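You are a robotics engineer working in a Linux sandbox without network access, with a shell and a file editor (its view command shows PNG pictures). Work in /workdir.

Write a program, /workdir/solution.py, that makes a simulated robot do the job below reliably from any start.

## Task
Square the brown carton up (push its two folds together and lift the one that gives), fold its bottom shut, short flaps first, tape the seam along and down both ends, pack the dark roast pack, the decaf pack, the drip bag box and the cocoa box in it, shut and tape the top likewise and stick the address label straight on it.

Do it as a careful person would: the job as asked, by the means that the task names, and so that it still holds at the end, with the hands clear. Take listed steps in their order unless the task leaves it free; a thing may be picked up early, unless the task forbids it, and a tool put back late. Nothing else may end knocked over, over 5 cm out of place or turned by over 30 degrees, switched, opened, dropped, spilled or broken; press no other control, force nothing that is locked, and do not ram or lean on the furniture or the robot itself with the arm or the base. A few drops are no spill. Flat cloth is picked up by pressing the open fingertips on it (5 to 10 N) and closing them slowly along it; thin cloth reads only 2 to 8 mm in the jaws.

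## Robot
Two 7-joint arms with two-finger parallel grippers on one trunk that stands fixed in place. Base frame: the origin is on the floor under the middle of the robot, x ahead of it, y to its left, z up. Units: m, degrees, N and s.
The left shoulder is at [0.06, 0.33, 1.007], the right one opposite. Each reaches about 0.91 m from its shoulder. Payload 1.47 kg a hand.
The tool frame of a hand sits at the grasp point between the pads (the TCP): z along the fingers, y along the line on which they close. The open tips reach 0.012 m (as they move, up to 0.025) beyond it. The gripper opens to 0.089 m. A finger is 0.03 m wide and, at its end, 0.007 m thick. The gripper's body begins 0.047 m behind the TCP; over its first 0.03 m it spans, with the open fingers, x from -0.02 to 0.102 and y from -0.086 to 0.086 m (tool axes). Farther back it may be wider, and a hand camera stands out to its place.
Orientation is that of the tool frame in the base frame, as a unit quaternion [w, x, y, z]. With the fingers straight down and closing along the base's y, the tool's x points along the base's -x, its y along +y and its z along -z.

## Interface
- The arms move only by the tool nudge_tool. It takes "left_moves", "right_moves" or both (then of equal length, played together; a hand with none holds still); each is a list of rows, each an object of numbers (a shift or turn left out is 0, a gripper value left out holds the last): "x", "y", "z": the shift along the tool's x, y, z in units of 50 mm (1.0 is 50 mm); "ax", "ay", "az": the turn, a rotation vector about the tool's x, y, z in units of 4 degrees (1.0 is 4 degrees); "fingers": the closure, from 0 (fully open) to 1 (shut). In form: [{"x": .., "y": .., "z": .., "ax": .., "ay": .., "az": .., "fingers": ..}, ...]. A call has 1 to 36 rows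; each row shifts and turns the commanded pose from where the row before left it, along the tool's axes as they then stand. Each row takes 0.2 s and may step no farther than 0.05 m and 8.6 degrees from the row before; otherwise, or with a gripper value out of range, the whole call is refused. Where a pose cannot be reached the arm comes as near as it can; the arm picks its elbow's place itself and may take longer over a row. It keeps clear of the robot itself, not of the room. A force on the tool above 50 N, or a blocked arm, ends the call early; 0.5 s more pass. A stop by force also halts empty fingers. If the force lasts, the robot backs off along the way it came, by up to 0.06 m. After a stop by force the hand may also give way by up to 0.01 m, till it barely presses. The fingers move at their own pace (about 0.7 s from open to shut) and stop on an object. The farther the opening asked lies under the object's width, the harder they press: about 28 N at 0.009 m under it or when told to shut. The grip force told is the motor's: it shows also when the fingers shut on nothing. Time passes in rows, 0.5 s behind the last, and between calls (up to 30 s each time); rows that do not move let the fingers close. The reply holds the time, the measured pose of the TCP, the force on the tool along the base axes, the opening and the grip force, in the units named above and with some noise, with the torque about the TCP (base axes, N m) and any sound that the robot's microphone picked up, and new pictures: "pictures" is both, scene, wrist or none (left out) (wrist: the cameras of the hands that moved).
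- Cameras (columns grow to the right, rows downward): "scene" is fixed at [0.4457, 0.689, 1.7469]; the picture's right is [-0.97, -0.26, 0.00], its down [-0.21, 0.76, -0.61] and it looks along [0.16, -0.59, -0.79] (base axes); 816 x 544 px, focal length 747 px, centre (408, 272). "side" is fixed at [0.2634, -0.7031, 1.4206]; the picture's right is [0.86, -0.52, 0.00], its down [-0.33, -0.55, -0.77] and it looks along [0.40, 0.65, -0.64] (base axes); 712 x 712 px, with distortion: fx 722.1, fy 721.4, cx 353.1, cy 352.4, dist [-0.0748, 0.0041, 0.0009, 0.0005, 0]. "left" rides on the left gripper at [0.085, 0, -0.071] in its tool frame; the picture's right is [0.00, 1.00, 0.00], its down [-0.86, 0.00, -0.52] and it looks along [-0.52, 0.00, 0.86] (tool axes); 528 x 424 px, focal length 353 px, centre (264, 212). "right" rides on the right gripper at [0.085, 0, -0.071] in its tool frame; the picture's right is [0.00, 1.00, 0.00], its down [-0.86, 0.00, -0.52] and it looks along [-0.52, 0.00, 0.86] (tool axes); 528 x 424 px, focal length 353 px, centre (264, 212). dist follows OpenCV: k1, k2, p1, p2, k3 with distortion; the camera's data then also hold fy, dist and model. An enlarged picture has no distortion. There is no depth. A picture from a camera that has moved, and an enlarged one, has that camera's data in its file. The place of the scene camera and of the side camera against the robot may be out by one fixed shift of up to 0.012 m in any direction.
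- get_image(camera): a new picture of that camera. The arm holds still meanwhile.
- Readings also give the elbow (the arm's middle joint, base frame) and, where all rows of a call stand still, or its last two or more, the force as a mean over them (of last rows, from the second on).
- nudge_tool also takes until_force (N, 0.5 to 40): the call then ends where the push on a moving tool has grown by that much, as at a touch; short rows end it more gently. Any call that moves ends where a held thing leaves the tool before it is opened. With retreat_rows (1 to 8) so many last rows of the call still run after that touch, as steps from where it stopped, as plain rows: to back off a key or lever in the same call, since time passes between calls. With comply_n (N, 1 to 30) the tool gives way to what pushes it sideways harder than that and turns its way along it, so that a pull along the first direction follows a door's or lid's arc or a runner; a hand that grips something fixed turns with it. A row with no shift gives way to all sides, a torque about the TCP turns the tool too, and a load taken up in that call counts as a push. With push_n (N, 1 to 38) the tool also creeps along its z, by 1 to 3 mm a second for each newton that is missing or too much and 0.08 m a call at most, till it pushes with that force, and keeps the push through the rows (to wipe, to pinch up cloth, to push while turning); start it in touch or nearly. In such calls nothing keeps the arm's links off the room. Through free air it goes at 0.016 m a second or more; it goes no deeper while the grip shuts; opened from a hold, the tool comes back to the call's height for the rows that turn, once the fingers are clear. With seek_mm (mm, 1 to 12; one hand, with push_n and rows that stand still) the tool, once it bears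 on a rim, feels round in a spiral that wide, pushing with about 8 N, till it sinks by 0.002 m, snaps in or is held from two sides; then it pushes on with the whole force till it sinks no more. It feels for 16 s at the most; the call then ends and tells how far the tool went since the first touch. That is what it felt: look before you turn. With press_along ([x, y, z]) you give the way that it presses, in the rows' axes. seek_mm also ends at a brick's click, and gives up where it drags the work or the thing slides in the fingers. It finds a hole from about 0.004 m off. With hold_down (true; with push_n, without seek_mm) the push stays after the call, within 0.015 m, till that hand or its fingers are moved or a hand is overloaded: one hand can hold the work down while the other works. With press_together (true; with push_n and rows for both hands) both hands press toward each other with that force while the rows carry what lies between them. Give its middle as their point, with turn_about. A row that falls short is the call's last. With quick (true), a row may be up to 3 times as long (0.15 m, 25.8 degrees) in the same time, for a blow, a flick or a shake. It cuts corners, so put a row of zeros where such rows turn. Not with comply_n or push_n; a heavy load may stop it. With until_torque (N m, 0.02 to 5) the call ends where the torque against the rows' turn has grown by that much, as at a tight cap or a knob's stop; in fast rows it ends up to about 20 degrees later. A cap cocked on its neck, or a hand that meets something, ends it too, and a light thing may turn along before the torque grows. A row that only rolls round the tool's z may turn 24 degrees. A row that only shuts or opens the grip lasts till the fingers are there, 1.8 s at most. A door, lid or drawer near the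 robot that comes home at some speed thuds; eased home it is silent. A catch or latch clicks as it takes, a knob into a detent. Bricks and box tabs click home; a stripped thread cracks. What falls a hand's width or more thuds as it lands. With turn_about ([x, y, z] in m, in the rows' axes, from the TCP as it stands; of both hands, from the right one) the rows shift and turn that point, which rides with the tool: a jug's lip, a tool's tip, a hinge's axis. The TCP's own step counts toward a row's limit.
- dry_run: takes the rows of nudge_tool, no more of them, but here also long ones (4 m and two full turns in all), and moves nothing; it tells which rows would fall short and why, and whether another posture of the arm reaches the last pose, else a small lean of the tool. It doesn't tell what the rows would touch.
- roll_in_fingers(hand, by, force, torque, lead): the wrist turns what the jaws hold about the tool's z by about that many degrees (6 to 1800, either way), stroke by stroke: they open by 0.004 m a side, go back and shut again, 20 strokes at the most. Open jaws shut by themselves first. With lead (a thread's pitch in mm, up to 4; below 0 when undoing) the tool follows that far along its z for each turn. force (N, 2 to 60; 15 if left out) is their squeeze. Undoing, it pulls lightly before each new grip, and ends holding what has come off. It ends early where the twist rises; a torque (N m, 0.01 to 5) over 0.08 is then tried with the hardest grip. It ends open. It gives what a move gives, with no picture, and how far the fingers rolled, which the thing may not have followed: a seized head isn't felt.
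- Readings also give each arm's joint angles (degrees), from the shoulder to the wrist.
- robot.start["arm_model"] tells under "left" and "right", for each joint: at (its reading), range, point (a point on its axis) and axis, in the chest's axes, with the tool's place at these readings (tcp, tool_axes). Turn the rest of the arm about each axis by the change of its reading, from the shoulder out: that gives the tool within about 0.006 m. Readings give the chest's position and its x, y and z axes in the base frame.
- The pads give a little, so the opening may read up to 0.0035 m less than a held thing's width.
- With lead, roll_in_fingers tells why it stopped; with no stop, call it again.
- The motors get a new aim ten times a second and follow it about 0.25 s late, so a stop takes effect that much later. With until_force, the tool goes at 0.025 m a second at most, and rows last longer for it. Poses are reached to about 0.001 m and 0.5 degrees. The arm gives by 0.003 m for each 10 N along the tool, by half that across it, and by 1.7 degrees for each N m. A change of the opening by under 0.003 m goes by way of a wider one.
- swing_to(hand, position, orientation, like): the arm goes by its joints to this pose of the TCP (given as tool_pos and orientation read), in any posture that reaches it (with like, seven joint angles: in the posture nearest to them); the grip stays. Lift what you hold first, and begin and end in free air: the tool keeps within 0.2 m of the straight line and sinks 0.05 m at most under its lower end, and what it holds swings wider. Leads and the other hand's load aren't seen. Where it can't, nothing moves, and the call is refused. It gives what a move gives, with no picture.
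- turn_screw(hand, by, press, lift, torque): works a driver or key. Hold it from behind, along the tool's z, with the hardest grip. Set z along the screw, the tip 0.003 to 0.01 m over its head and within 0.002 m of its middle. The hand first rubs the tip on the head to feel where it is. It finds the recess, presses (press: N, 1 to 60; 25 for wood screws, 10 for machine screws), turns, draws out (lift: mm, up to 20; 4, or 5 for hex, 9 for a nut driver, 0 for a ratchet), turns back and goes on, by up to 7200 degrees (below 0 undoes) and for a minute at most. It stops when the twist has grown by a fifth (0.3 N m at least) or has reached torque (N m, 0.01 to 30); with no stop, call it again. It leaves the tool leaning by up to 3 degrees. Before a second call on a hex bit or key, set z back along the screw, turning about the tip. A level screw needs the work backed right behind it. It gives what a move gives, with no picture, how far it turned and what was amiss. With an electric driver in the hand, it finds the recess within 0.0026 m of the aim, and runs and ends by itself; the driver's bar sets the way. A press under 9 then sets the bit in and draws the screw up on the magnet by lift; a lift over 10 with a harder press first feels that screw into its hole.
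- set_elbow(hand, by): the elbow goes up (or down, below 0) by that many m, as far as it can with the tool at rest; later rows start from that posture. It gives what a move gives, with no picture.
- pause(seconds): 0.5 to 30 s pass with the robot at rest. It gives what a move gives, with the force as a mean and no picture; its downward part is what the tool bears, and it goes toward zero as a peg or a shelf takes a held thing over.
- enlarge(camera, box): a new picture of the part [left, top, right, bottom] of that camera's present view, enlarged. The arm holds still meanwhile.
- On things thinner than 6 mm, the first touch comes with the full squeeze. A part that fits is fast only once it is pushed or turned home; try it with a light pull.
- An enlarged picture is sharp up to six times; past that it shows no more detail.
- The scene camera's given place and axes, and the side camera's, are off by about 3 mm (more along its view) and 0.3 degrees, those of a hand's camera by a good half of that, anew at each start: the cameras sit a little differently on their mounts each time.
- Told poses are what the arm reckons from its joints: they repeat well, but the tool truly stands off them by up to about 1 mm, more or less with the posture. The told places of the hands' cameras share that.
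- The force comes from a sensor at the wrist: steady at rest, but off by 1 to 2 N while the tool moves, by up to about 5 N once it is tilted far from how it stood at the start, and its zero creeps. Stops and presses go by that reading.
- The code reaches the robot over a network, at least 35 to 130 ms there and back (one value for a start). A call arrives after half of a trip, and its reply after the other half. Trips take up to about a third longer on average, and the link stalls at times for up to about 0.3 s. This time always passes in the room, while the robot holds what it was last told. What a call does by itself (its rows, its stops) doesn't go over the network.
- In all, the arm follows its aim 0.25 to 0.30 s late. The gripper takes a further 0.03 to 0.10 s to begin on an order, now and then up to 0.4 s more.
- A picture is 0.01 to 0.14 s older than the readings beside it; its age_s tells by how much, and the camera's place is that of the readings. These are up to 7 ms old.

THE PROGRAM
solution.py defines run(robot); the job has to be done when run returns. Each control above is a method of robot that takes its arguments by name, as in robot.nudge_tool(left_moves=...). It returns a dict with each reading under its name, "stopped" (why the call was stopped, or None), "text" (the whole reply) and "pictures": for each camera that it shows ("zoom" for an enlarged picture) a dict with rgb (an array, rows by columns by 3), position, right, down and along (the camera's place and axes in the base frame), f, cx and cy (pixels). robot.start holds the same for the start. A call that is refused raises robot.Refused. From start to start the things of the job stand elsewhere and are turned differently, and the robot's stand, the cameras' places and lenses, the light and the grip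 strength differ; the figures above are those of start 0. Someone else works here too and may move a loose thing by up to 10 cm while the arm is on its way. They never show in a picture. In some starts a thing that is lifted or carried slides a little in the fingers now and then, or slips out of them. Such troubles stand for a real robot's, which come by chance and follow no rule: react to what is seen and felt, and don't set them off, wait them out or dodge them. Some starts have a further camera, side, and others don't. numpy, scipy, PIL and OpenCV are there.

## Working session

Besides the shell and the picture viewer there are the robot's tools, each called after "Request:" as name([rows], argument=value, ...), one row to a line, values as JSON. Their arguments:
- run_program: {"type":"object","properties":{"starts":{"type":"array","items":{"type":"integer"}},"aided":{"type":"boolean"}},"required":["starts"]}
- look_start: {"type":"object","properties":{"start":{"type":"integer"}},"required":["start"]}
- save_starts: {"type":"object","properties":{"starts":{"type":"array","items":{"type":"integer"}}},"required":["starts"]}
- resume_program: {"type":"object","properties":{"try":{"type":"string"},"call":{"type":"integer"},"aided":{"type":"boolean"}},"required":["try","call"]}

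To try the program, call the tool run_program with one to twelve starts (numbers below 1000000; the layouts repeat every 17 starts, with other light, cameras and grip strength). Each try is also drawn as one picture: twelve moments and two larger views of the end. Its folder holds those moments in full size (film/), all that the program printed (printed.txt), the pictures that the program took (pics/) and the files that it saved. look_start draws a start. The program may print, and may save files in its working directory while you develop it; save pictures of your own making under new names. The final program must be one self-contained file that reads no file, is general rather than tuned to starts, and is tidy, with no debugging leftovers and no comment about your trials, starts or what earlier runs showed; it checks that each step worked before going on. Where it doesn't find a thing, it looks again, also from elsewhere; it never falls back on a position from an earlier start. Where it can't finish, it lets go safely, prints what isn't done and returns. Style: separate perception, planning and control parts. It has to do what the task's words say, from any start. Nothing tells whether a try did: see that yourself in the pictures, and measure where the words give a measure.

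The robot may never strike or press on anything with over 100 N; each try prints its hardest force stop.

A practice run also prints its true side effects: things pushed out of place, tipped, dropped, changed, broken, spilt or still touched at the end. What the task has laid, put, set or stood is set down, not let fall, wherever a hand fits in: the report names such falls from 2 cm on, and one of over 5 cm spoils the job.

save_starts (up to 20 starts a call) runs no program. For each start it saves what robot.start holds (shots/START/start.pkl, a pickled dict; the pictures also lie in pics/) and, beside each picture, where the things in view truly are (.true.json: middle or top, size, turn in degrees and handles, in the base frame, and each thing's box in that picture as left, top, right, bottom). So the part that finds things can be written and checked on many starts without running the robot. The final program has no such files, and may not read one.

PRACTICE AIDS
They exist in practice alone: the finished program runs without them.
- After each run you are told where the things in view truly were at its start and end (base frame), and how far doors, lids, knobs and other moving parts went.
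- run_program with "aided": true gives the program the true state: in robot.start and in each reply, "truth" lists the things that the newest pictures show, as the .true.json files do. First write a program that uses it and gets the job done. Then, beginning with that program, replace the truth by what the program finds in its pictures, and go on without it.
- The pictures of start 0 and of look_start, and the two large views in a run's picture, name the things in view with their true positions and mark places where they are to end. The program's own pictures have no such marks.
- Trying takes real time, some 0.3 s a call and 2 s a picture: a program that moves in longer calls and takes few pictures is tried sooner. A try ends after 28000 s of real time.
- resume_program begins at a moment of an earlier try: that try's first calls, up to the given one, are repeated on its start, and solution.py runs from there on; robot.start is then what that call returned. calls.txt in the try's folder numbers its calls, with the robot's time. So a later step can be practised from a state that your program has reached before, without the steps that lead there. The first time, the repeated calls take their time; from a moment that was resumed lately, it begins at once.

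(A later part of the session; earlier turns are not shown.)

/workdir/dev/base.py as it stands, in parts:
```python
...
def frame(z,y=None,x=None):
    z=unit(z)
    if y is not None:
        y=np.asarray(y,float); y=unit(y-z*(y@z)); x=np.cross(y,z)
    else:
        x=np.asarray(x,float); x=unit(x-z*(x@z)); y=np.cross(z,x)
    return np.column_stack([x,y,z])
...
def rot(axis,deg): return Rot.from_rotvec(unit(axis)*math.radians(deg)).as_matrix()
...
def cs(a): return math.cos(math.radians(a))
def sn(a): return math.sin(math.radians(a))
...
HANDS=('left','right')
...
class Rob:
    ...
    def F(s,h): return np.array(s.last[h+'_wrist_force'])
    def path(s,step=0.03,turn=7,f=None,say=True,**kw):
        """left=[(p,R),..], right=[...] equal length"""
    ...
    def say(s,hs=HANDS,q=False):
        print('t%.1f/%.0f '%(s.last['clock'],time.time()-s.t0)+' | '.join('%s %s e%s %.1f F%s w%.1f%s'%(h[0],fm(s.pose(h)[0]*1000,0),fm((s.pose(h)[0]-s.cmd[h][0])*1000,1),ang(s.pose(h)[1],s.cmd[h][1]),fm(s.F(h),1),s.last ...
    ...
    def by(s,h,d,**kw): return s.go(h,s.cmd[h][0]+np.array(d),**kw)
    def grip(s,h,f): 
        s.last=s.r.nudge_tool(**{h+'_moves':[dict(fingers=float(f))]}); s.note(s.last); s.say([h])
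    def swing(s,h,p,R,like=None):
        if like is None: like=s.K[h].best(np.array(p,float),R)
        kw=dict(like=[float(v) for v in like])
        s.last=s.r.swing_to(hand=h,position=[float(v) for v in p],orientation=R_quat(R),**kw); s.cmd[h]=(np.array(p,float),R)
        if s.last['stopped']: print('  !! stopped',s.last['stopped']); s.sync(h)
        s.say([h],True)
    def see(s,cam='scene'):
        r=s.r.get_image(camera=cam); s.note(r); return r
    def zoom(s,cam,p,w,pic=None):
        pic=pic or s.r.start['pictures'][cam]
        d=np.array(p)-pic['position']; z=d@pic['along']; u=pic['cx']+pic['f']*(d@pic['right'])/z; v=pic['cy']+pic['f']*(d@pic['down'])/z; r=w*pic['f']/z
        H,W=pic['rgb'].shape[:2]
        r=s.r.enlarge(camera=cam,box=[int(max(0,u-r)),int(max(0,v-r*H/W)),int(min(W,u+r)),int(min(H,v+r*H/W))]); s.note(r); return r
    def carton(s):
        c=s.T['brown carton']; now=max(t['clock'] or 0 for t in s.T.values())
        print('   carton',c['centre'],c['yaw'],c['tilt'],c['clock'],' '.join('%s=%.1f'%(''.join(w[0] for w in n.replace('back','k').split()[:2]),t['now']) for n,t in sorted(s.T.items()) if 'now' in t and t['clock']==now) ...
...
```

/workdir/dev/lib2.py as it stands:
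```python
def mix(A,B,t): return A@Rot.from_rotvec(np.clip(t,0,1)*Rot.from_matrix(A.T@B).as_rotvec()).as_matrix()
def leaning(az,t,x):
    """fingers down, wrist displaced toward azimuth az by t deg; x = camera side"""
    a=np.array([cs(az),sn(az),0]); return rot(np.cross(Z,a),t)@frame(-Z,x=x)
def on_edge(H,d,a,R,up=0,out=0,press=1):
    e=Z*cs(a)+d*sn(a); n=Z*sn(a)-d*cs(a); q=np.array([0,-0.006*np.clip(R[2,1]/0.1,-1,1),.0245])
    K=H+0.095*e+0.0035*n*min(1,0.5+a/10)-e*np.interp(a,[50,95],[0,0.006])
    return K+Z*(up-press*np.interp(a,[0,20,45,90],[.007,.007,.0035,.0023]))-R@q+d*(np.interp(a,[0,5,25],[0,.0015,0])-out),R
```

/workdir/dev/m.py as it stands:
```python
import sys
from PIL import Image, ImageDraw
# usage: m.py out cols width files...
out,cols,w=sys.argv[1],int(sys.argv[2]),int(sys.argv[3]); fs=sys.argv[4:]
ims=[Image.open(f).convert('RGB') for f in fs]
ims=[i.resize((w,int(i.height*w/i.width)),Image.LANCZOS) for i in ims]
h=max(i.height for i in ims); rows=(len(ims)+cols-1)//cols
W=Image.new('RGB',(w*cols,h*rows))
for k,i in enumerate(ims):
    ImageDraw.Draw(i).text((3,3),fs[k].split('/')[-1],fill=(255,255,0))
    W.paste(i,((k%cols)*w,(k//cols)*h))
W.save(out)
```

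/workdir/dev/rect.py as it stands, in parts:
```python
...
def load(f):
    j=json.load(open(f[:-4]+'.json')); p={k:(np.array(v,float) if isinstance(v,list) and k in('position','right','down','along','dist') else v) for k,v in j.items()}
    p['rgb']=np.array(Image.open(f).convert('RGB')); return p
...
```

View /workdir/runs/028_start7/pics/076_scene.png

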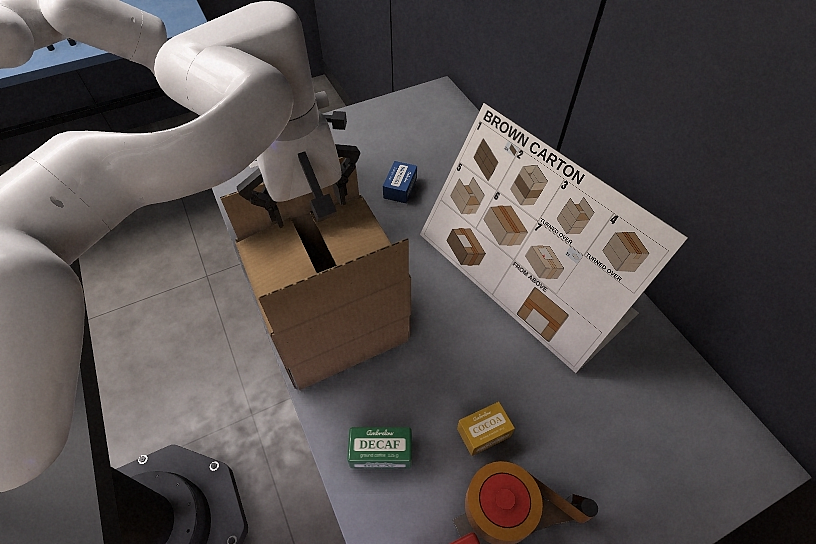

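```bash
cd /workdir; for r in 014 015 016 017 018 019 020 021; do echo "== $r"; awk '/^def run/{f=1} f' runs/${r}_start7/solution.py | grep -v '^def KK' | cut -c1-260 | head -24; done 2>/dev/null | head -120; python3 -c "
import json
for t in json.load(open('shots/7/pics/000_scene.true.json'))['things']: print(t)
" | cut -c1-250 | grep -v flap
```

```text
== 014
def run(robot):
    b=Rob(robot); b.see(); u=-Y; zl=0.0032
    b.path(left=[(b.cmd['left'][0]-0.17*u-0.003*Z,b.cmd['left'][1])],right=[(b.cmd['right'][0]-0.17*u,b.cmd['right'][1])],step=0.008); b.carton()
    b.by('right',0.03*u+0.01*Z,step=0.005,say=False); b.by('right',0.1*u+0.1*Z,say=False);b.by('right',0.2*u+0.1*Z,say=False); b.see(); b.carton()
    def L(a,r,t=45):
        R=frame(-Z*cs(t)+u*sn(t),y=u); n=-sn(a)*u-cs(a)*Z
        return B-r*cs(a)*u+(zl+r*sn(a))*Z+n*(0.0035+0.006*abs(sn(a-135)))-R@np.array([0,0,0.0245]),R
    def getB():
        t=b.T['left wall']; c=np.array(b.T['brown carton']['centre']); a=t['now']; B=c+0.11*cs(a)*u; B[2]=0.74; return B,a
    b.by('left',0.03*Z-0.03*u,step=0.003,say=False); b.see(); b.by('left',0.001*Z,say=False); b.carton()
    for top in (150,165,177):
        B,a0=getB(); print('B',B)
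        b.path(left=[L(a0-15,.27),L(a0-15,.18)],say=False)
        b.path(left=[L(a,.18) for a in np.linspace(a0-10,top,30)],step=0.012); b.carton()
        b.path(left=[L(a,.18) for a in np.linspace(top,55,36)],step=0.012); b.carton()
        b.by('left',0.001*Z,say=False,pictures='scene'); b.carton()
== 015
def run(robot):
    b=Rob(robot); b.see(); u=-Y; zl=0.0032
    b.path(left=[(b.cmd['left'][0]-0.04*u,b.cmd['left'][1])],right=[(b.cmd['right'][0]-0.04*u,b.cmd['right'][1])],step=0.008); b.carton()
    t=b.T['left wall']; c=np.array(b.T['brown carton']['centre']); a=t['now']; B=c+0.11*cs(a)*u; B[2]=0.74; print('B',B,a)
    def L(a,r,t=45,off=0):
        R=frame(-Z*cs(t)+u*sn(t),y=u); n=-sn(a)*u+cs(a)*-Z
        return B-r*cs(a)*u+(zl+r*sn(a))*Z+n*off-R@np.array([0,0.006,0.0245]),R
    b.path(left=[L(a,.218) for a in (94,97,100,103,106)]); b.carton()
    b.by('right',0.03*u+0.01*Z,step=0.005,say=False); b.by('right',0.1*u+0.1*Z,say=False);b.by('right',0.2*u+0.1*Z,say=False); b.see(); b.carton()
    def P(a): return L(a,np.interp(a,[105,125],[.218,.195]),np.interp(a,[130,170],[45,20]),np.interp(a,[105,125,150],[0,0.004,0.012]))
    last=106
    for top in (150,165,176):
        b.path(left=[P(a) for a in np.linspace(last,top,20)],step=0.02); b.see(); b.carton()
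        for a1 in (130,115,100,85,70):
            b.path(left=[L(a,.195,np.interp(a,[130,170],[45,20]),0.008) for a in np.linspace(top,a1,10)],step=0.02,say=a1>100); b.carton(); top=a1
        b.see(); last=70
== 016
def run(robot):
    b=Rob(robot)
    R=frame(-Z,y=-Y)
    b.swing('right',[0.45,-0.4,1.05],R)
    p,R=look(np.array([0.679,-0.435,1.06]),[0.679,-0.435,0.76],up=X); b.go('right',p,R); b.see('right'); print(b.T['red tape gun'])
    for x in (0.81,0.69,0.57):
        p,R=look(np.array([x-.03,-0.435,1.0]),[x,-0.435,0.76],up=X); b.go('right',p,R); b.see('right')
== 017
def run(robot):
    b=Rob(robot)
    for x,y in ((0.82,-0.47),):
        p,R=look(np.array([x,y,0.95]),[x+.001,y,0.76],up=X); b.go('right',p+0.04*Z,R); b.go('right',p,R); pic=b.see('right')['pictures']['right']; b.zoom('right',[x,y,0.79],0.05,pic)
    g=np.array([0.679,-0.435,0.769]); G=rot(Z,-2); R=frame(-Z,x=G[:,0]); p=g+G@np.array([-.045,-.0175,0.006])
    b.go('right',p+0.12*Z,R,f=0.4); b.go('right',p,R,step=0.015); b.grip('right',1); print(b.last['right_finger_force'])
    b.go('right',p+0.02*Z,step=0.005); b.go('right',p+0.15*Z,step=0.02,pictures='wrist'); print(b.T['red tape gun'],b.last['right_wrist_torque'])
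    b.go('right',[0.55,-0.3,1.1]); 
    R=frame(Y,x=-Z); print(b.K['right'].best(np.array([0.68,-0.05,1.0]),R))
    b.showq=True
    b.go('right',[0.62,-0.15,1.1],R,turn=5,pictures='both'); print(b.T['red tape gun'],b.last['right_wrist_torque'])
== 018
def run(robot):
    b=Rob(robot)
    for f in (0.80,0.85,0.9,0.95,0.98,0.995,1):
        b.last=robot.nudge_tool(right_moves=[dict(fingers=f),{}]); print(f,b.last['right_width'],b.last['right_finger_force'])
    b.last=robot.nudge_tool(right_moves=[dict(fingers=0.98),{}])
    p=b.cmd['right'][0]
    b.go('right',p+0.02*Z,step=0.005); b.go('right',p+0.15*Z,step=0.02,pictures='wrist'); print(b.T['red tape gun'],b.last['right_wrist_torque'],b.last['right_finger_force'])
== 019
def run(robot):
    b=Rob(robot); R=frame(Y,x=-Z); RL=frame(-Y,x=Z)
    b.go('right',[0.62,-0.26,1.1],R)
    b.swing('left',[0.61,0.2,1.0],RL); b.go('left',[0.61,-0.065+0.0245,0.97],RL,f=1)
    b.go('right',[0.62,-0.10,1.1],R,step=0.01); b.go('right',[0.62,-0.13,1.1],R,pictures='both'); print(b.T['red tape gun'])
    p,Rl=look(np.array([0.66,0.13,0.95]),[0.66,-0.1,0.77]); b.by('left',[0,0.15,0.05]); b.go('left',p+0.0*Y,Rl); b.see('left'); b.see('right')
    b.go('right',[0.72,-0.13,0.99],R); print(b.T['red tape gun'])
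    b.go('right',[0.72,-0.13,0.93],R,until_force=8,step=0.004); b.see('left'); print(b.T['red tape gun'],b.last['text'][:100])
    for i in range(4):
        b.by('right',[-0.02,0,0],step=0.004); print(b.last['right_wrist_torque'])
    b.see('left'); b.see('scene')
    print([k for k in b.T])
== 020
def run(robot):
    b=Rob(robot)
    for dz in (4,4,5):
        b.by('right',[0,0,-dz/1000],step=0.002); 
        b.by('right',[-0.015,0,0],step=0.004); print(b.last['right_wrist_torque']); b.by('right',[-0.015,0,0],step=0.004); print(b.last['right_wrist_torque']); b.see('left')
    b.by('right',[0,0,0.04],step=0.004); print(b.last['right_wrist_torque']); b.see('left')
    print(b.T['red tape gun'],[k for k in b.T][16:])
== 021
def run(robot):
    b=Rob(robot); u=-Y; zl=0.0032
    b.path(left=[(b.cmd['left'][0]-0.10*u-0.003*Z,b.cmd['left'][1])],right=[(b.cmd['right'][0]-0.10*u,b.cmd['right'][1])],step=0.008); b.see(); b.carton()
    t=b.T['left wall']; c=np.array(b.T['brown carton']['centre']); a=t['now']; B=c+0.11*cs(a)*u; B[2]=0.74; print('B',B,a)
    def L(a,r,t=45):
        R=frame(-Z*cs(t)+u*sn(t),y=u)
        return B-r*cs(a)*u+(zl+r*sn(a))*Z-R@np.array([0,0.006,0.0245]),R
    b.path(left=[L(a,.218) for a in (92,94,96)]); b.carton()
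    b.by('right',0.03*u+0.01*Z,step=0.005,say=False); b.by('right',0.1*u+0.1*Z,say=False);b.by('right',0.1*u+0.1*Z,say=False); b.see(); b.carton()
    for a0,a1 in ((96,110),(110,120),(120,126),(126,130)):
        b.path(left=[L(a,.218) for a in np.linspace(a0,a1,6)[1:]]); b.carton()
    b.path(left=[L(a,.221) for a in np.linspace(130,100,12)[1:]]); b.carton()
    b.path(left=[L(a,.223) for a in np.linspace(100,70,12)[1:]]); b.see(); b.carton()
    print({k:v['centre'] for k,v in b.T.items() if 'wall' in k})
{'name': 'brown carton', 'centre': [0.655, 0.1, 0.742], 'size': [0.22, 0.111, 0.004], 'yaw': -90.0, 'tilt': 0, 'foot_top_z': [0.74, 0.743]}
{'name': 'dark roast pack', 'centre': [0.588, 0.28, 0.762], 'size': [0.1, 0.055, 0.044], 'yaw': -95.0, 'tilt': 0, 'foot_top_z': [0.74, 0.784], 'box': [256, 191, 294, 241]}
{'name': 'brown carton inside', 'top': [0.605, 0.099, 0.838], 'size': [0.208, 0.178], 'yaw': -90.0}
{'name': 'decaf pack', 'centre': [0.587, -0.27, 0.762], 'size': [0.1, 0.055, 0.044], 'yaw': -26.0, 'tilt': 0, 'foot_top_z': [0.74, 0.784], 'box': [347, 427, 412, 469]}
{'name': 'drip bag box', 'centre': [0.876, 0.254, 0.76], 'size': [0.085, 0.055, 0.04], 'yaw': -134.0, 'tilt': 0, 'foot_top_z': [0.74, 0.78], 'box': [383, 161, 417, 203]}
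{'name': 'cocoa box', 'centre': [0.754, -0.317, 0.761], 'size': [0.075, 0.05, 0.042], 'yaw': -1.0, 'tilt': 0, 'foot_top_z': [0.74, 0.782], 'box': [457, 402, 515, 456]}
{'name': 'address label', 'centre': [0.636, 0.43, 0.815], 'size': [0.092, 0.11, 0.0], 'yaw': -94.0, 'tilt': 0, 'foot_top_z': [0.814, 0.816], 'box': [241, 130, 299, 168]}
{'name': 'brown carton back wall', 'centre': [0.655, -0.09, 0.752], 'moves': 'turns', 'axis': [-1.0, 0.0, 0.0], 'pivot': [0.655, -0.2, 0.75], 'now': 178.0, 'shut_open': [90.0, 0.0], 'box': [323, 287, 429, 410]}
{'name': 'brown carton right wall', 'centre': [0.655, -0.106, 0.745], 'moves': 'turns', 'axis': [-1.0, 0.0, 0.0], 'pivot': [0.655, -0.01, 0.743], 'now': 2.0, 'shut_open': [90.0, 0.0], 'box': [374, 383, 427, 409]}
{'name': 'brown carton left wall', 'centre': [0.654, 0.115, 0.749], 'moves': 'turns', 'axis': [-1.0, 0.0, 0.0], 'pivot': [0.655, 0.02, 0.751], 'now': 2.0, 'shut_open': [90.0, 0.0], 'box': [293, 224, 375, 308]}
```

```bash
cd /workdir; ls runs/016_start7/pics runs/017_start7/pics runs/020_start7/pics runs/019_start7/pics | grep png | tr '\n' ' '; python3 dev/m.py /tmp/a.png 2 600 $(ls runs/016_start7/pics/*right.png | head -2) $(ls runs/017_start7/pics/*zoom.png | head -1) $(ls runs/020_start7/pics/*left.png | head -1)
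```

```text
000_left.png 000_right.png 000_scene.png 000_side.png 004_right.png 006_right.png 008_right.png 010_right.png 004_right.png 007_right.png 008_zoom.png 014_right.png 017_right.png 017_scene.png 019_right.png 019_scene.png 025_right.png 025_scene.png 029_left.png 030_right.png 034_left.png 040_left.png 041_scene.png 037_left.png 042_left.png 047_left.png 051_left.png 054_left.png 
```

View /tmp/a.png

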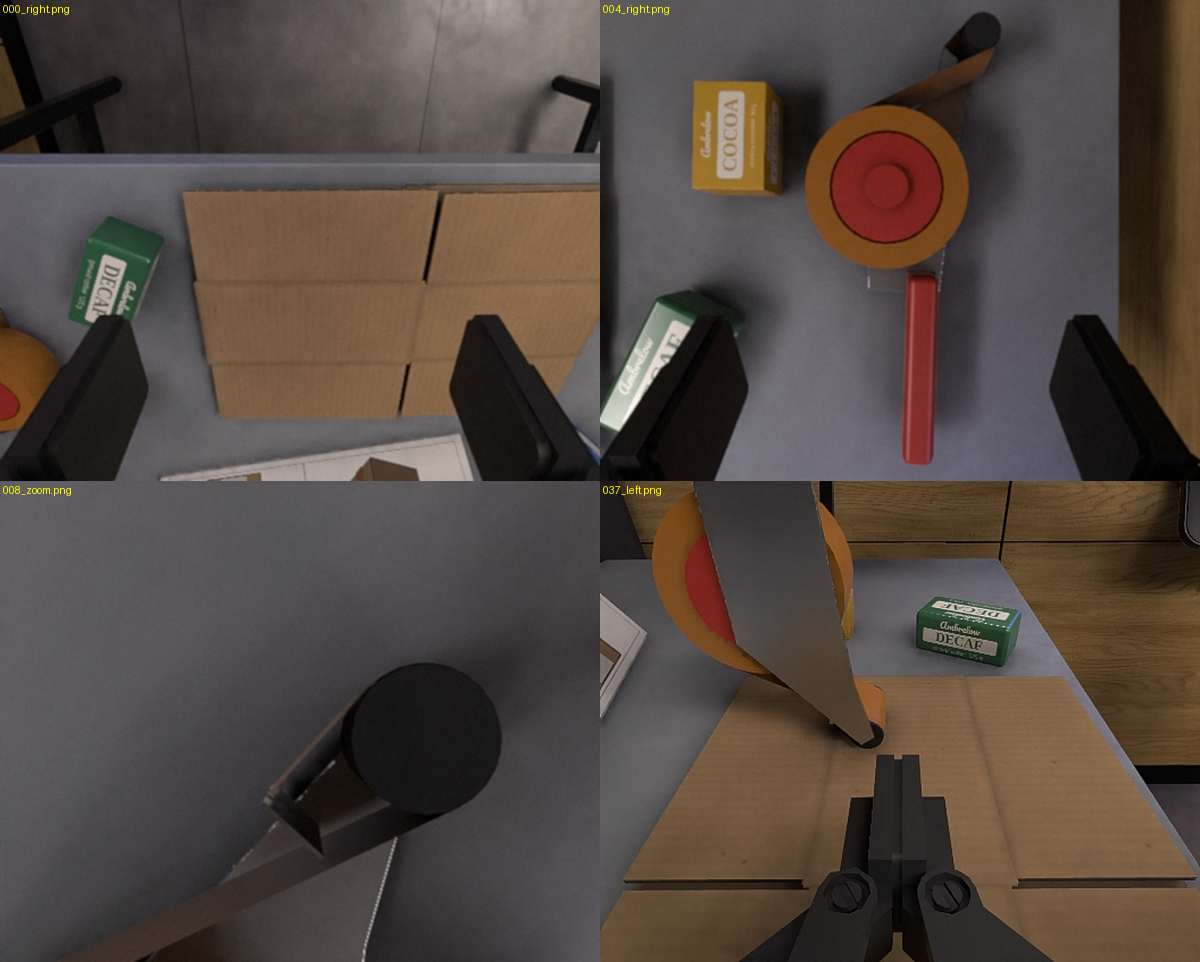

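```bash
cd /workdir/dev; cat >> lib2.py <<'E'
TIPV=np.array([[x,y,z] for x,y,z in [(sx*.016,sy*.006,.0245) for sx in(-1,1) for sy in(-1,1)]+[(sx*.008,sy*.013,.015) for sx in(-1,1) for sy in(-1,1)]])
def touch(P,n,R,press=0):
    """tool pose whose closed tip touches the plane (P, outward normal n), tip centre over P"""
    c=R@np.array([0,0,.0245]); return P-c+n*((-(TIPV@R.T-c)@n).max()-press),R
E
cat > e14.py <<'E'
def run(robot):
    b=Rob(robot); c=np.array([0.611,-0.013,0.891]); u=-Y
    def P(a,off=0,r=0.065):
        o={}
        for h,s in (('left',1),('right',-1)):
            d=-s*Y; H=c+0.056*Z+s*0.095*Y; e=Z*cs(a)+d*sn(a); n=Z*sn(a)-d*cs(a)
            o[h]=touch(H+r*e+(0.0035+off)*n,n,frame(-Z+d,y=u))
        return o
    def go(L,**kw): b.path(left=[l['left'] for l in L],right=[l['right'] for l in L],**kw)
    b.go('right',[0.58,-0.05,1.10],say=False); b.go('right',[0.55,-0.25,1.10],say=False)
    b.swing('right',*P(0,0.08)['right']); b.swing('left',*P(0,0.08)['left'])
    go([P(0,0.01)],f=dict(left=1,right=1))
    for a0,a1 in ((0,30),(30,60),(60,84),(84,90)):
        go([P(a,-0.003) for a in np.arange(a0,a1+.1,6)]); b.carton()
    go([P(90,-0.006)]); b.carton(); go([P(90,-0.009)],pictures='scene'); b.carton()
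    robot.pause(seconds=5)
    go([P(a) for a in np.arange(90,25,-10)]+[P(20,0.06)],pictures='scene'); b.carton()
    # gun
    g=np.array([0.679,-0.435,0.769]); G=rot(Z,-2); R=frame(-Z,x=G[:,0]); p=g+G@np.array([-.045,-.0175,0.006])
    b.go('right',p+0.2*Z,R,f=0.4,say=False); b.go('right',p,R,step=0.015); b.grip('right',1)
    piv=g+G@np.array([.1415,-.0625,-.029]); b.showq=True
    def roll(a,up): Q=rot(G[:,0],a); return piv+Q@(p-piv)+up*Z,Q@R
    b.path(right=[roll(a,0.001) for a in range(5,61,5)],pictures='both'); print(b.T['red tape gun'],b.last['right_wrist_torque'])
    b.path(right=[roll(a,(a-60)*0.002) for a in range(65,91,5)]+[roll(90,0.15)],pictures='both'); print(b.T['red tape gun'],b.last['right_wrist_torque'])
    b.go('right',[0.62,-0.35,1.15],frame(Y,x=-Z),pictures='both'); print(b.T['red tape gun'],b.last['right_wrist_torque'])
E
cat base.py kin.py lib2.py e14.py > ../solution.py
```

```text
(no output)
```

Request:
resume_program(try="028_start7", call=56, aided=true)

```text
start 7: the program ran to its end; ended at 191 s after 19 calls; force stops 6, the hardest at 84 N; side effects: parcel gun is still touched; picture: runs/029_start7/film.png
truly, at the start (base frame, m): brown carton middle [0.655, 0.1, 0.742], turned -90.0 degrees; dark roast pack middle [0.588, 0.28, 0.762], turned -95.0 degrees; brown carton inside top [0.605, 0.099, 0.838], turned -90.0 degrees; decaf pack middle [0.587, -0.27, 0.762], turned -26.0 degrees; drip bag box middle [0.876, 0.254, 0.76], turned -134.0 degrees; cocoa box middle [0.754, -0.317, 0.761], turned -1.0 degrees; address label middle [0.636, 0.43, 0.815], turned -94.0 degrees; brown carton back bottom flap middle [0.551, -0.091, 0.752], turned to 0.0 degrees (shut 90.0, open 0.0); brown carton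 right bottom flap middle [0.555, -0.106, 0.745], turned to -0.0 degrees (shut 90.0, open 0.0); brown carton back wall middle [0.655, -0.09, 0.752], turned to 178.0 degrees (shut 90.0, open 0.0); brown carton right wall middle [0.655, -0.106, 0.745], turned to 2.0 degrees (shut 90.0, open 0.0); brown carton front bottom flap middle [0.551, 0.099, 0.742], turned to 0.0 degrees (shut 90.0, open 0.0); brown carton left bottom flap middle [0.555, 0.114, 0.749], turned to 0.0 degrees (shut 90.0, open 0.0); brown carton left wall middle [0.654, 0.115, 0.749], turned to 2.0 degrees (shut 90.0, open 0.0); brown carton back top flap middle [0.759, -0.09, 0.752], turned to 0.0 degrees (shut 90.0, open 0.0); brown carton right top flap middle [0.755, -0.105, 0.745], turned to -0.0 degrees (shut 90.0, open 0.0)
truly, at the end (base frame, m): brown carton middle [0.642, 0.069, 0.891], turned -180.0 degrees; dark roast pack middle [0.588, 0.28, 0.762], turned -95.0 degrees; brown carton inside top [0.642, -0.028, 0.941], turned -180.0 degrees; decaf pack middle [0.587, -0.27, 0.762], turned -26.0 degrees; drip bag box middle [0.876, 0.254, 0.76], turned -134.0 degrees; cocoa box middle [0.754, -0.317, 0.761], turned -1.0 degrees; address label middle [0.636, 0.43, 0.815], turned -94.0 degrees; brown carton front bottom flap middle [0.642, 0.063, 0.995], turned to 7.2 degrees (shut 90.0, open 0.0); red tape gun middle [0.639, -0.346, 1.105], turned 116.0 degrees; brown carton left bottom flap middle [0.704, -0.026, 0.948], turned to 84.0 degrees (shut 90.0, open 0.0); brown carton right bottom flap middle [0.576, -0.029, 0.951], turned to 80.2 degrees (shut 90.0, open 0.0); brown carton left wall middle [0.752, -0.027, 0.891], turned to 88.6 degrees (shut 90.0, open 0.0); brown carton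 right wall middle [0.528, -0.029, 0.891], turned to 88.6 degrees (shut 90.0, open 0.0); brown carton back bottom flap middle [0.639, -0.123, 0.995], turned to 1.3 degrees (shut 90.0, open 0.0); brown carton front top flap middle [0.642, 0.07, 0.788], turned to -0.4 degrees (shut 90.0, open 0.0); brown carton back wall middle [0.639, -0.124, 0.891], turned to 91.4 degrees (shut 90.0, open 0.0)
truly, parts that move: brown carton back bottom flap turns from 90 (shut) to 0 (open) degrees: 0 at the start, 0 to 13.7 on the way, 1.3 at the end; brown carton right bottom flap turns from 90 (shut) to 0 (open) degrees: -0 at the start, -0 to 131.7 on the way, 80.2 at the end; brown carton back wall turns from 90 (shut) to 0 (open) degrees: 178 at the start, 90.1 to 178 on the way, 91.4 at the end; brown carton right wall turns from 90 (shut) to 0 (open) degrees: 2 at the start, 2 to 89.9 on the way, 88.6 at the end; brown carton front bottom flap turns from 90 (shut) to 0 (open) degrees: 0 at the start, 0 to 18.7 on the way, 7.2 at the end; brown carton left bottom flap turns from 90 (shut) to 0 (open) degrees: 0 at the start, -0.2 to 137.6 on the way, 84 at the end; brown carton left wall turns from 90 (shut) to 0 (open) degrees: 2 at the start, 2 to 89.9 on the way, 88.6 at the end; brown carton back top flap turns from 90 (shut) to 0 (open) degrees: 0 at the start, -7.1 to 1.3 on the way, -0.9 at the end
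.0] 0.0 F[-0.6 16.5 -1.8] w1.2 | r [626 -101 1008] e[0.0 0.0 0.0] 0.0 F[-0.3 -14.1 5.5] w2.1
   carton [0.635, 0.1, 0.891] 178.0 90 166.0 kb=13.6 kt=-7.1 kw=90.3 fb=17.6 ft=1.9 lb=83.9 lw=89.6 rb=81.5 rw=89.6
  !! stopped in row 4 (left hand): the force on the tool passed its limit at 72 N (the readings
t167.3/28 l [636 84 1023] e[0.0 0.0 0.0] 0.0 F[0.3 3.9 2.0] w0.0 | r [633 -123 1010] e[0.0 0.0 0.0] 0.0 F[-0.2 -6.0 1.5] w0.0
   carton [0.637, 0.082, 0.891] 180.0 90 167.3 kb=12.0 kt=0.7 kw=90.5 fb=17.9 ft=3.3 lb=84.1 lw=89.5 rb=81.6 rw=89.5
  !! stopped in row 3 (left hand): the force on the tool passed its limit at 84 N (the readings
t168.4/32 l [640 87 1020] e[0.0 0.0 0.0] 0.0 F[0.0 5.0 1.6] w0.0 | r [636 -121 1008] e[0.0 0.0 0.0] 0.0 F[0.9 -5.5 1.5] w0.0
   carton [0.64, 0.085, 0.891] 180.0 90 168.4 kb=11.9 kt=-0.8 kw=90.5 fb=18.0 ft=2.0 lb=84.1 lw=89.5 rb=81.6 rw=89.5
  !! stopped in row 4 (left hand): the force on the tool passed its limit at 79 N (the readings
t175.2/44 l [641 89 1020] e[0.0 0.0 0.0] 0.0 F[-0.1 5.1 0.3] w0.0 | r [638 -118 1008] e[0.0 0.0 0.0] 0.0 F[0.3 -6.0 1.5] w0.0
   carton [0.642, 0.087, 0.891] 180.0 90 175.2 kb=12.4 kt=-0.9 kw=90.5 fb=18.7 ft=1.8 lb=84.3 lw=89.5 rb=81.9 rt=0.1 rw=89.5
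t181.6/52 r [635 -447 775] e[1.5 3.9 -0.2] 0.2 F[0.0 0.5 0.1] w53.6
t182.8/54 r [634 -447 774] e[1.1 3.7 -0.7] 0.2 F[0.7 -1.1 0.6] w22.1
  !! stopped in row 12 (right hand): the arm was blocked; the commanded pose is now the measure
t186.1/61 r [634 -495 797] e[0.0 0.0 0.0] 0.0 F[0.4 0.2 -4.1] w22.1 q[-40 67 12 55 37 95 -39]
{'name': 'red tape gun', 'centre': [0.679, -0.483, 0.808], 'size': [0.307, 0.125, 0.058], 'yaw': -1.0, 'tilt': 59, 'foot_top_z': [0.737, 0.88], 'handles': [[0.585, -0.49, 0.795]], 'clock': 186.1} [-0.07, 0.32, 0.06]
  !! stopped in row 2 (right hand): the arm was blocked; the commanded pose is now the measured
t187.1/65 r [634 -494 800] e[0.0 0.0 0.0] 0.0 F[0.6 -0.5 -3.5] w22.1 q[-40 67 13 55 37 95 -40]
{'name': 'red tape gun', 'centre': [0.679, -0.481, 0.812], 'size': [0.307, 0.125, 0.058], 'yaw': -1.0, 'tilt': 60, 'foot_top_z': [0.743, 0.882], 'handles': [[0.585, -0.489, 0.798]], 'clock': 187.1} [-0.07, 0.33, 0.07]
t190.5/72 r [622 -352 1150] e[1.5 -2.2 0.3] 0.4 F[1.0 -0.5 -4.1] w22.1 q[-41 36 19 75 72 111 70]
{'name': 'red tape gun', 'centre': [0.639, -0.346, 1.105], 'size': [0.307, 0.125, 0.058], 'yaw': 116.0, 'tilt': 91, 'foot_top_z': [0.951, 1.26], 'handles': [[0.622, -0.348, 1.199]], 'clock': 190.5} [-0.02, 0.07, 0.15]
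```

```bash
cd /workdir/dev
cat > e15.py <<'E'
def run(robot):
    b=Rob(robot); c=np.array([0.61,-0.014,0.891]); u=-Y
    def P(h,a,off=0,r=0.075,t=45):
        s=1 if h=='left' else -1
        d=-s*Y; H=c+0.056*Z+s*0.095*Y; e=Z*cs(a)+d*sn(a); n=Z*sn(a)-d*cs(a)
        return touch(H+r*e+(0.0035+off)*n,n,frame(-Z*cs(t)+d*sn(t),y=u))
    R=frame(-Z,x=-Y); b.showq=True; y=-0.03
    b.path(right=[(c+[0,0,0.175],leaning(180,10,X)),(c+[0,y,0.15],R)],f=dict(right=0)); b.carton(); b.showq=False
    b.go('right',c+[0,y,0.0555+0.012-0.008],R,step=0.015,pictures='scene'); b.carton()
    b.swing('left',*P('left',0,0.08))
    b.path(left=[P('left',0,0.01)],f=dict(left=1))
    for a0,a1 in ((0,18),(18,42),(42,66),(66,90)):
        b.path(left=[P('left',a,-0.003,np.interp(a,[40,90],[.075,.055])) for a in np.arange(a0,a1+.1,6)[1:]],until_force=15); b.carton(); b.say(['right'])
    b.path(left=[P('left',90,-0.009,0.055)],pictures='scene'); b.carton()
    b.by('right',[0,0,0.125]); b.carton()
    b.path(right=[P('right',0,0.05,0.13),P('right',0,0.01)],f=dict(right=1))
    for a0,a1 in ((0,42),(42,90)):
        b.path(right=[P('right',a,-0.003,np.interp(a,[40,90],[.075,.055])) for a in np.arange(a0,a1+.1,6)[1:]],until_force=15); b.carton()
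    b.path(right=[P('right',90,-0.009,0.055)],pictures='scene'); b.carton()
    robot.pause(seconds=3)
    A=np.arange(90,25,-10)
    b.path(**{h:[P(h,a,0,0.055) for a in A]+[P(h,20,0.08)] for h in HANDS},pictures='scene'); b.carton()
    g=np.array([0.679,-0.435,0.769]); G=rot(Z,-2); R=frame(-Z,x=G[:,0]); p=g+G@np.array([-.045,-.0175,0.006])
    b.go('right',p+0.2*Z,R,f=0.4,say=False); b.go('right',p+0.02*Z,R,say=False); b.go('right',p,R,step=0.01); b.grip('right',1)
    b.go('right',p+0.02*Z,step=0.005,say=False); b.go('right',p+0.25*Z,step=0.02); b.showq=True
    R=frame(Y,x=-Z); RL=frame(-Y,x=Z)
    b.go('right',[0.58,-0.3,1.15]); b.go('right',[0.52,-0.26,1.27],R,pictures='both'); print(b.T['red tape gun'])
    b.swing('left',[0.51,0.2,1.14],RL); b.go('left',[0.51,-0.065+0.0245,1.14],RL,f=1)
    b.go('right',[0.52,-0.10,1.27],R,step=0.015); b.go('right',[0.52,-0.15,1.27],R,pictures='both'); print(b.T['red tape gun']); b.carton()
E
cat base.py kin.py lib2.py e15.py > ../solution.py
```

```text
(no output)
```

Request:
resume_program(try="028_start7", call=49, aided=true)

```text
start 7: the program ran to its end; ended at 179 s after 28 calls; force stops 0; side effects: parcel gun is still touched; picture: runs/030_start7/film.png
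truly, at the start (base frame, m): brown carton middle [0.655, 0.1, 0.742], turned -90.0 degrees; dark roast pack middle [0.588, 0.28, 0.762], turned -95.0 degrees; brown carton inside top [0.605, 0.099, 0.838], turned -90.0 degrees; decaf pack middle [0.587, -0.27, 0.762], turned -26.0 degrees; drip bag box middle [0.876, 0.254, 0.76], turned -134.0 degrees; cocoa box middle [0.754, -0.317, 0.761], turned -1.0 degrees; address label middle [0.636, 0.43, 0.815], turned -94.0 degrees; brown carton back bottom flap middle [0.551, -0.091, 0.752], turned to 0.0 degrees (shut 90.0, open 0.0); brown carton right bottom flap middle [0.555, -0.106, 0.745], turned to -0.0 degrees (shut 90.0, open 0.0); brown carton back wall middle [0.655, -0.09, 0.752], turned to 178.0 degrees (shut 90.0, open 0.0); brown carton right wall middle [0.655, -0.106, 0.745], turned to 2.0 degrees (shut 90.0, open 0.0); brown carton front bottom flap middle [0.551, 0.099, 0.742], turned to 0.0 degrees (shut 90.0, open 0.0); brown carton left bottom flap middle [0.555, 0.114, 0.749], turned to 0.0 degrees (shut 90.0, open 0.0); brown carton left wall middle [0.654, 0.115, 0.749], turned to 2.0 degrees (shut 90.0, open 0.0); brown carton back top flap middle [0.759, -0.09, 0.752], turned to 0.0 degrees (shut 90.0, open 0.0); brown carton right top flap middle [0.755, -0.105, 0.745], turned to -0.0 degrees (shut 90.0, open 0.0)
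truly, at the end (base frame, m): brown carton middle [0.612, 0.083, 0.891], turned -179.0 degrees; dark roast pack middle [0.588, 0.28, 0.762], turned -95.0 degrees; brown carton inside top [0.613, -0.014, 0.941], turned -179.0 degrees; decaf pack middle [0.587, -0.27, 0.762], turned -26.0 degrees; drip bag box middle [0.876, 0.254, 0.76], turned -134.0 degrees; cocoa box middle [0.754, -0.317, 0.761], turned -1.0 degrees; address label middle [0.636, 0.43, 0.815], turned -94.0 degrees; red tape gun middle [0.538, -0.141, 1.225], turned 61.0 degrees; brown carton back bottom flap middle [0.611, -0.074, 0.978], turned to 49.7 degrees (shut 90.0, open 0.0); brown carton right bottom flap middle [0.548, -0.015, 0.945], turned to 88.3 degrees (shut 90.0, open 0.0); brown carton front bottom flap middle [0.612, 0.045, 0.977], turned to 52.4 degrees (shut 90.0, open 0.0); brown carton right wall middle [0.5, -0.015, 0.891], turned to 89.1 degrees (shut 90.0, open 0.0); brown carton left bottom flap middle [0.675, -0.012, 0.945], turned to 88.4 degrees (shut 90.0, open 0.0); brown carton back wall middle [0.611, -0.111, 0.891], turned to 90.9 degrees (shut 90.0, open 0.0); brown carton left wall middle [0.723, -0.013, 0.891], turned to 89.1 degrees (shut 90.0, open 0.0); brown carton right top flap middle [0.5, -0.015, 0.792], turned to 0.1 degrees (shut 90.0, open 0.0)
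truly, parts that move: brown carton back bottom flap turns from 90 (shut) to 0 (open) degrees: 0 at the start, 0 to 90 on the way, 49.7 at the end; brown carton right bottom flap turns from 90 (shut) to 0 (open) degrees: -0 at the start, -0 to 100.1 on the way, 88.3 at the end; brown carton back wall turns from 90 (shut) to 0 (open) degrees: 178 at the start, 90.5 to 178 on the way, 90.9 at the end; brown carton right wall turns from 90 (shut) to 0 (open) degrees: 2 at the start, 2 to 89.5 on the way, 89.1 at the end; brown carton front bottom flap turns from 90 (shut) to 0 (open) degrees: 0 at the start, 0 to 90 on the way, 52.4 at the end; brown carton left bottom flap turns from 90 (shut) to 0 (open) degrees: 0 at the start, -0.2 to 100.7 on the way, 88.4 at the end; brown carton left wall turns from 90 (shut) to 0 (open) degrees: 2 at the start, 2 to 89.5 on the way, 89.1 at the end; brown carton back top flap turns from 90 (shut) to 0 (open) degrees: 0 at the start, 0 to 6.2 on the way, 2.2 at the end
b=0.2 kt=4.0 kw=91.2 fb=88.8 ft=2.4 lb=91.1 lw=88.8 rb=90.5 rw=88.8
t134.9/27 r [612 -43 1076] e[1.6 1.0 0.1] 0.5 F[-0.1 0.6 -0.4] w88.8
   carton [0.612, 0.081, 0.891] -179.0 90 134.9 kb=0.2 kw=91.2 fb=90.0 ft=3.3 lb=89.8 lt=0.0 lw=88.8 rb=89.8 rw=88.8
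t139.1/33 r [612 -144 1041] e[2.3 0.6 1.6] 0.4 F[0.1 -0.3 0.5] w0.0
t142.6/39 r [612 -78 1024] e[2.2 -1.0 3.8] 0.2 F[0.0 -3.9 3.3] w0.0
   carton [0.612, 0.086, 0.891] -179.0 90 142.6 kb=39.5 kw=91.2 fb=90.0 ft=5.7 lb=89.8 lt=0.0 lw=88.8 rb=89.8 rt=0.1 rw=88.8
t145.4/43 r [611 -68 974] e[1.0 3.7 5.4] 0.4 F[0.4 1.9 5.3] w0.0
   carton [0.612, 0.082, 0.891] -179.0 90 145.4 kb=84.7 kt=3.5 kw=91.2 fb=90.0 ft=3.6 lb=89.8 lw=88.8 rb=89.8 rw=88.8
t146.2/45 r [611 -68 969] e[1.2 3.8 6.3] 0.4 F[-1.1 1.8 7.7] w0.0
   carton [0.612, 0.082, 0.891] -179.0 90 146.2 kb=90.0 kt=3.5 kw=91.2 fb=90.0 ft=3.7 lb=89.8 lw=88.8 rb=89.8 rw=88.8
t152.5/54 l [610 153 1064] e[-0.4 -0.2 0.3] 0.2 F[0.1 -0.6 -0.5] w0.0 | r [612 -181 1065] e[2.0 0.6 1.2] 0.3 F[0.2 0.1 0.3] w0.0
   carton [0.612, 0.083, 0.891] -179.0 90 152.5 kb=49.7 kt=2.2 kw=90.9 fb=52.4 ft=2.3 lb=88.4 lw=89.1 rb=88.3 rw=89.1
t157.9/59 r [633 -450 777] e[-0.1 0.6 1.6] 0.3 F[-0.2 0.3 0.1] w53.1
t159.2/61 r [633 -450 777] e[-0.0 0.4 1.8] 0.3 F[-0.4 0.6 0.2] w22.1
t163.7/69 r [635 -450 1027] e[1.7 0.6 2.1] 0.3 F[-0.2 0.4 -4.2] w22.1
t165.8/76 r [582 -299 1152] e[1.6 1.0 2.5] 0.3 F[0.2 0.7 -3.9] w22.1 q[26 15 -29 70 7 98 1]
  !! right hand o row 6 (row 6: the arm is stretched; short by 0.009 m and 7.0 degrees)
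t167.8/84 r [564 -289 1186] e[0.0 0.0 0.0] 0.0 F[0.3 -0.4 -3.8] w22.1 q[-6 43 -15 19 41 136 30]
{'name': 'red tape gun', 'centre': [0.608, -0.284, 1.166], 'size': [0.307, 0.125, 0.058], 'yaw': -19.0, 'tilt': 29, 'foot_top_z': [1.061, 1.27], 'handles': [[0.52, -0.271, 1.199]], 'clock': 167.8}
t171.1/93 l [510 201 1140] e[0.3 0.6 0.2] 0.1 F[0.0 0.2 -0.4] w0.0 q[-20 4 4 118 81 104 -123]
t173.9/101 l [510 -40 1140] e[0.0 0.6 0.3] 0.0 F[-0.2 -0.5 -0.4] w0.0 q[-2 4 21 118 98 74 -123]
t177.7/111 r [520 -100 1270] e[0.0 -0.1 0.5] 0.8 F[1.3 -2.2 -4.0] w22.1 q[-3 -3 0 108 89 92 75]
t178.7/116 r [520 -149 1270] e[0.1 1.0 0.1] 0.2 F[0.7 -0.2 -4.1] w22.1 q[-6 -2 -3 107 87 99 75]
{'name': 'red tape gun', 'centre': [0.538, -0.141, 1.225], 'size': [0.307, 0.125, 0.058], 'yaw': 61.0, 'tilt': 90, 'foot_top_z': [1.071, 1.378], 'handles': [[0.52, -0.141, 1.318]], 'clock': 178.7}
   carton [0.612, 0.083, 0.891] -179.0 90 178.7 kb=49.7 kw=90.9 fb=52.4 lb=88.4 lw=89.1 rb=88.3 rt=0.1 rw=89.1
```

```bash
cd /workdir/dev
cat >> lib2.py <<'E'
ROLLER=np.array([0.1865,0.033,0.005])
class Tp:
    def __init__(s,b,c,yaw): s.b=b; s.c=np.array(c); s.C=rot(Z,yaw); s.x,s.y,_=s.C.T
    def g(s,x,z,th):
        R=s.C@rot(Y,th)@frame(Y,x=-Z); return s.c+s.x*x+Z*z-R@ROLLER,R
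    def both(s,z,x=-0.06,t=25):
        R=s.C@frame(-Z*cs(t)+X*sn(t),y=-Y); return s.c+s.x*x+Z*(0.0595+z+0.016*sn(t))-R@np.array([0,0,.0205]),R
    def side(s,z,x=0.0,y=0.07):
        return touch(s.c+s.x*x+s.y*y+Z*(0.0595+z),Z,s.C@frame(-Z-Y,y=-Y))
    def tq(s): print('   tq',s.b.last['right_wrist_torque'])
E
cat > e16.py <<'E'
def run(robot):
    b=Rob(robot); T=Tp(b,[0.6115,-0.014,0.891],1); b.showq=True
    b.cmd['right']=(np.array([0.52,-0.15,1.27]),frame(Y,x=-Z))
    b.path(right=[(np.array([0.6,-0.2,1.27]),frame(Y,x=-Z)),T.g(0.15,0.15,0),T.g(0.145,0.005,0)])
    b.path(left=[T.both(0.14),T.both(0.08)],f=dict(left=0.3)); b.showq=False
    b.path(left=[T.both(0.0)],step=0.012); b.path(left=[T.both(-0.006)],step=0.012,pictures='scene'); b.carton()
    for x in (0.130,0.126,0.122,0.119,0.116):
        b.path(right=[T.g(x,0.005,0)],step=0.004); T.tq()
        if b.F('right')[0]>3: break
    d=0.1255-x
    b.path(right=[T.g(x,0.0595,0)],step=0.006); T.tq(); b.carton()
    P=[T.g(0.1135+(0.012-d)*cs(a),0.0595+(0.012-0.006)*sn(a),0) for a in (20,45,70,90)]
    b.path(right=P+[T.g(0.05,0.0595+0.006,0)],step=0.006); T.tq(); b.carton()
    b.zoom('scene',T.c+[0.1,0,0.05],0.2,b.see()['pictures']['scene']); print([k for k in b.T][16:],b.last['text'][:300])
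E
cat base.py kin.py lib2.py e16.py > ../solution.py
```

```text
(no output)
```

Request:
resume_program(try="030_start7", call=77, aided=true)

```text
start 7: the program ran to its end; ended at 207 s after 12 calls; force stops 0; side effects: parcel back bottom is still touched; parcel front bottom is still touched; parcel gun is still touched; picture: runs/031_start7/film.png
truly, at the start (base frame, m): brown carton middle [0.655, 0.1, 0.742], turned -90.0 degrees; dark roast pack middle [0.588, 0.28, 0.762], turned -95.0 degrees; brown carton inside top [0.605, 0.099, 0.838], turned -90.0 degrees; decaf pack middle [0.587, -0.27, 0.762], turned -26.0 degrees; drip bag box middle [0.876, 0.254, 0.76], turned -134.0 degrees; cocoa box middle [0.754, -0.317, 0.761], turned -1.0 degrees; address label middle [0.636, 0.43, 0.815], turned -94.0 degrees; brown carton back bottom flap middle [0.551, -0.091, 0.752], turned to 0.0 degrees (shut 90.0, open 0.0); brown carton right bottom flap middle [0.555, -0.106, 0.745], turned to -0.0 degrees (shut 90.0, open 0.0); brown carton back wall middle [0.655, -0.09, 0.752], turned to 178.0 degrees (shut 90.0, open 0.0); brown carton right wall middle [0.655, -0.106, 0.745], turned to 2.0 degrees (shut 90.0, open 0.0); brown carton front bottom flap middle [0.551, 0.099, 0.742], turned to 0.0 degrees (shut 90.0, open 0.0); brown carton left bottom flap middle [0.555, 0.114, 0.749], turned to 0.0 degrees (shut 90.0, open 0.0); brown carton left wall middle [0.654, 0.115, 0.749], turned to 2.0 degrees (shut 90.0, open 0.0); brown carton back top flap middle [0.759, -0.09, 0.752], turned to 0.0 degrees (shut 90.0, open 0.0); brown carton right top flap middle [0.755, -0.105, 0.745], turned to -0.0 degrees (shut 90.0, open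 0.0)
truly, at the end (base frame, m): brown carton middle [0.611, 0.084, 0.891], turned -179.0 degrees; dark roast pack middle [0.588, 0.28, 0.762], turned -95.0 degrees; brown carton inside top [0.613, -0.013, 0.941], turned -179.0 degrees; decaf pack middle [0.587, -0.27, 0.762], turned -26.0 degrees; drip bag box middle [0.876, 0.254, 0.76], turned -134.0 degrees; cocoa box middle [0.754, -0.317, 0.761], turned -1.0 degrees; address label middle [0.636, 0.43, 0.815], turned -94.0 degrees; brown carton right bottom flap middle [0.547, -0.015, 0.943], turned to 89.9 degrees (shut 90.0, open 0.0); red tape gun middle [0.71, -0.011, 1.102], turned 87.0 degrees; brown carton back bottom flap middle [0.61, -0.062, 0.947], turned to 90.1 degrees (shut 90.0, open 0.0); brown carton front bottom flap middle [0.612, 0.036, 0.947], turned to 90.1 degrees (shut 90.0, open 0.0); brown carton right wall middle [0.499, -0.015, 0.891], turned to 89.0 degrees (shut 90.0, open 0.0); brown carton left bottom flap middle [0.675, -0.011, 0.943], turned to 89.9 degrees (shut 90.0, open 0.0); brown carton back wall middle [0.611, -0.11, 0.891], turned to 91.0 degrees (shut 90.0, open 0.0); brown carton right top flap middle [0.499, -0.014, 0.791], turned to 0.1 degrees (shut 90.0, open 0.0); brown carton left wall middle [0.723, -0.011, 0.891], turned to 89.0 degrees (shut 90.0, open 0.0)
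truly, parts that move: brown carton back bottom flap turns from 90 (shut) to 0 (open) degrees: 0 at the start, 0 to 90.1 on the way, 90.1 at the end; brown carton right bottom flap turns from 90 (shut) to 0 (open) degrees: -0 at the start, -0 to 91 on the way, 89.9 at the end; brown carton back wall turns from 90 (shut) to 0 (open) degrees: 178 at the start, 90.8 to 178 on the way, 91 at the end; brown carton right wall turns from 90 (shut) to 0 (open) degrees: 2 at the start, 2 to 89.2 on the way, 89 at the end; brown carton front bottom flap turns from 90 (shut) to 0 (open) degrees: 0 at the start, 0 to 90.1 on the way, 90.1 at the end; brown carton left bottom flap turns from 90 (shut) to 0 (open) degrees: 0 at the start, 0 to 91.1 on the way, 89.9 at the end; brown carton left wall turns from 90 (shut) to 0 (open) degrees: 2 at the start, 2 to 89.2 on the way, 89 at the end; brown carton back top flap turns from 90 (shut) to 0 (open) degrees: 0 at the start, 0 to 6.2 on the way, 2.5 at the end
  !! right hand o row 12 (row 12: the arm is stretched; short by 0.019 m and 0.0 degrees)
t181.9/5 r [742 -65 1238] e[0.0 0.0 0.0] 0.0 F[0.8 -0.5 -3.8] w22.1 q[2 62 -0 20 90 89 99]
t186.3/10 l [543 -16 1056] e[0.3 -0.3 0.3] 0.2 F[-0.1 0.1 -0.1] w62.3 q[-18 17 67 98 -39 62 62]
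t188.3/14 l [544 -16 980] e[0.9 -1.2 3.8] 0.5 F[0.0 0.3 6.3] w63.3
t189.3/17 l [544 -16 974] e[0.8 -1.2 4.1] 0.3 F[0.4 -0.4 6.2] w63.3
   carton [0.612, 0.083, 0.891] -179.0 90 189.3 kb=88.2 kw=91.0 fb=88.7 lb=89.7 lw=89.0 rb=89.7 rt=0.1 rw=89.0
t199.3/34 r [772 -18 1083] e[-2.5 -2.1 0.3] 0.3 F[0.9 -0.6 -3.7] w22.1
   tq [-0.07, 0.08, 0.14]
t200.1/37 r [770 -18 1084] e[-1.0 -2.1 1.1] 0.1 F[1.1 -0.7 -3.5] w22.1
   tq [-0.1, 0.03, 0.13]
t200.9/38 r [767 -19 1084] e[0.0 -2.3 1.3] 1.0 F[3.6 -0.5 -3.7] w22.1
   tq [0.0, -0.39, 0.09]
t203.5/43 r [763 -19 1140] e[-3.2 -2.3 2.6] 0.5 F[3.1 -0.8 -0.9] w22.1
   tq [-0.03, -0.19, 0.14]
   carton [0.611, 0.084, 0.891] -179.0 90 203.5 kb=88.4 kw=91.0 fb=89.0 lb=89.7 lw=89.0 rb=89.7 rt=0.1 rw=89.0
  !! heard rip, rip, rip
t207.1/50 r [693 -20 1148] e[-1.8 -2.0 4.5] 0.1 F[1.8 -0.4 3.9] w22.1
   tq [-0.08, 0.15, 0.15]
   carton [0.611, 0.084, 0.891] -179.0 90 207.1 kb=90.1 kw=91.0 fb=90.1 lb=89.9 lw=89.0 rb=89.9 rt=0.1 rw=89.0
['dark roast pack'] clock: 207.1
left_tool_pos: [0.5437, -0.0154, 0.9724]
left_orientation: [-0.002, 0.976, 0.007, 0.217]
left_wrist_force: [0.2, 0.0, 4.0]
left_wrist_torque: [0.03, -0.04, -0.01]
left_width: 0.0628
left_finger_force: 0.3
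left_joint angles: [-14.6, 22.0, 62.3, 106.8, -48.0, 52.9, 70.5]
left_elbow: [0.2,
```

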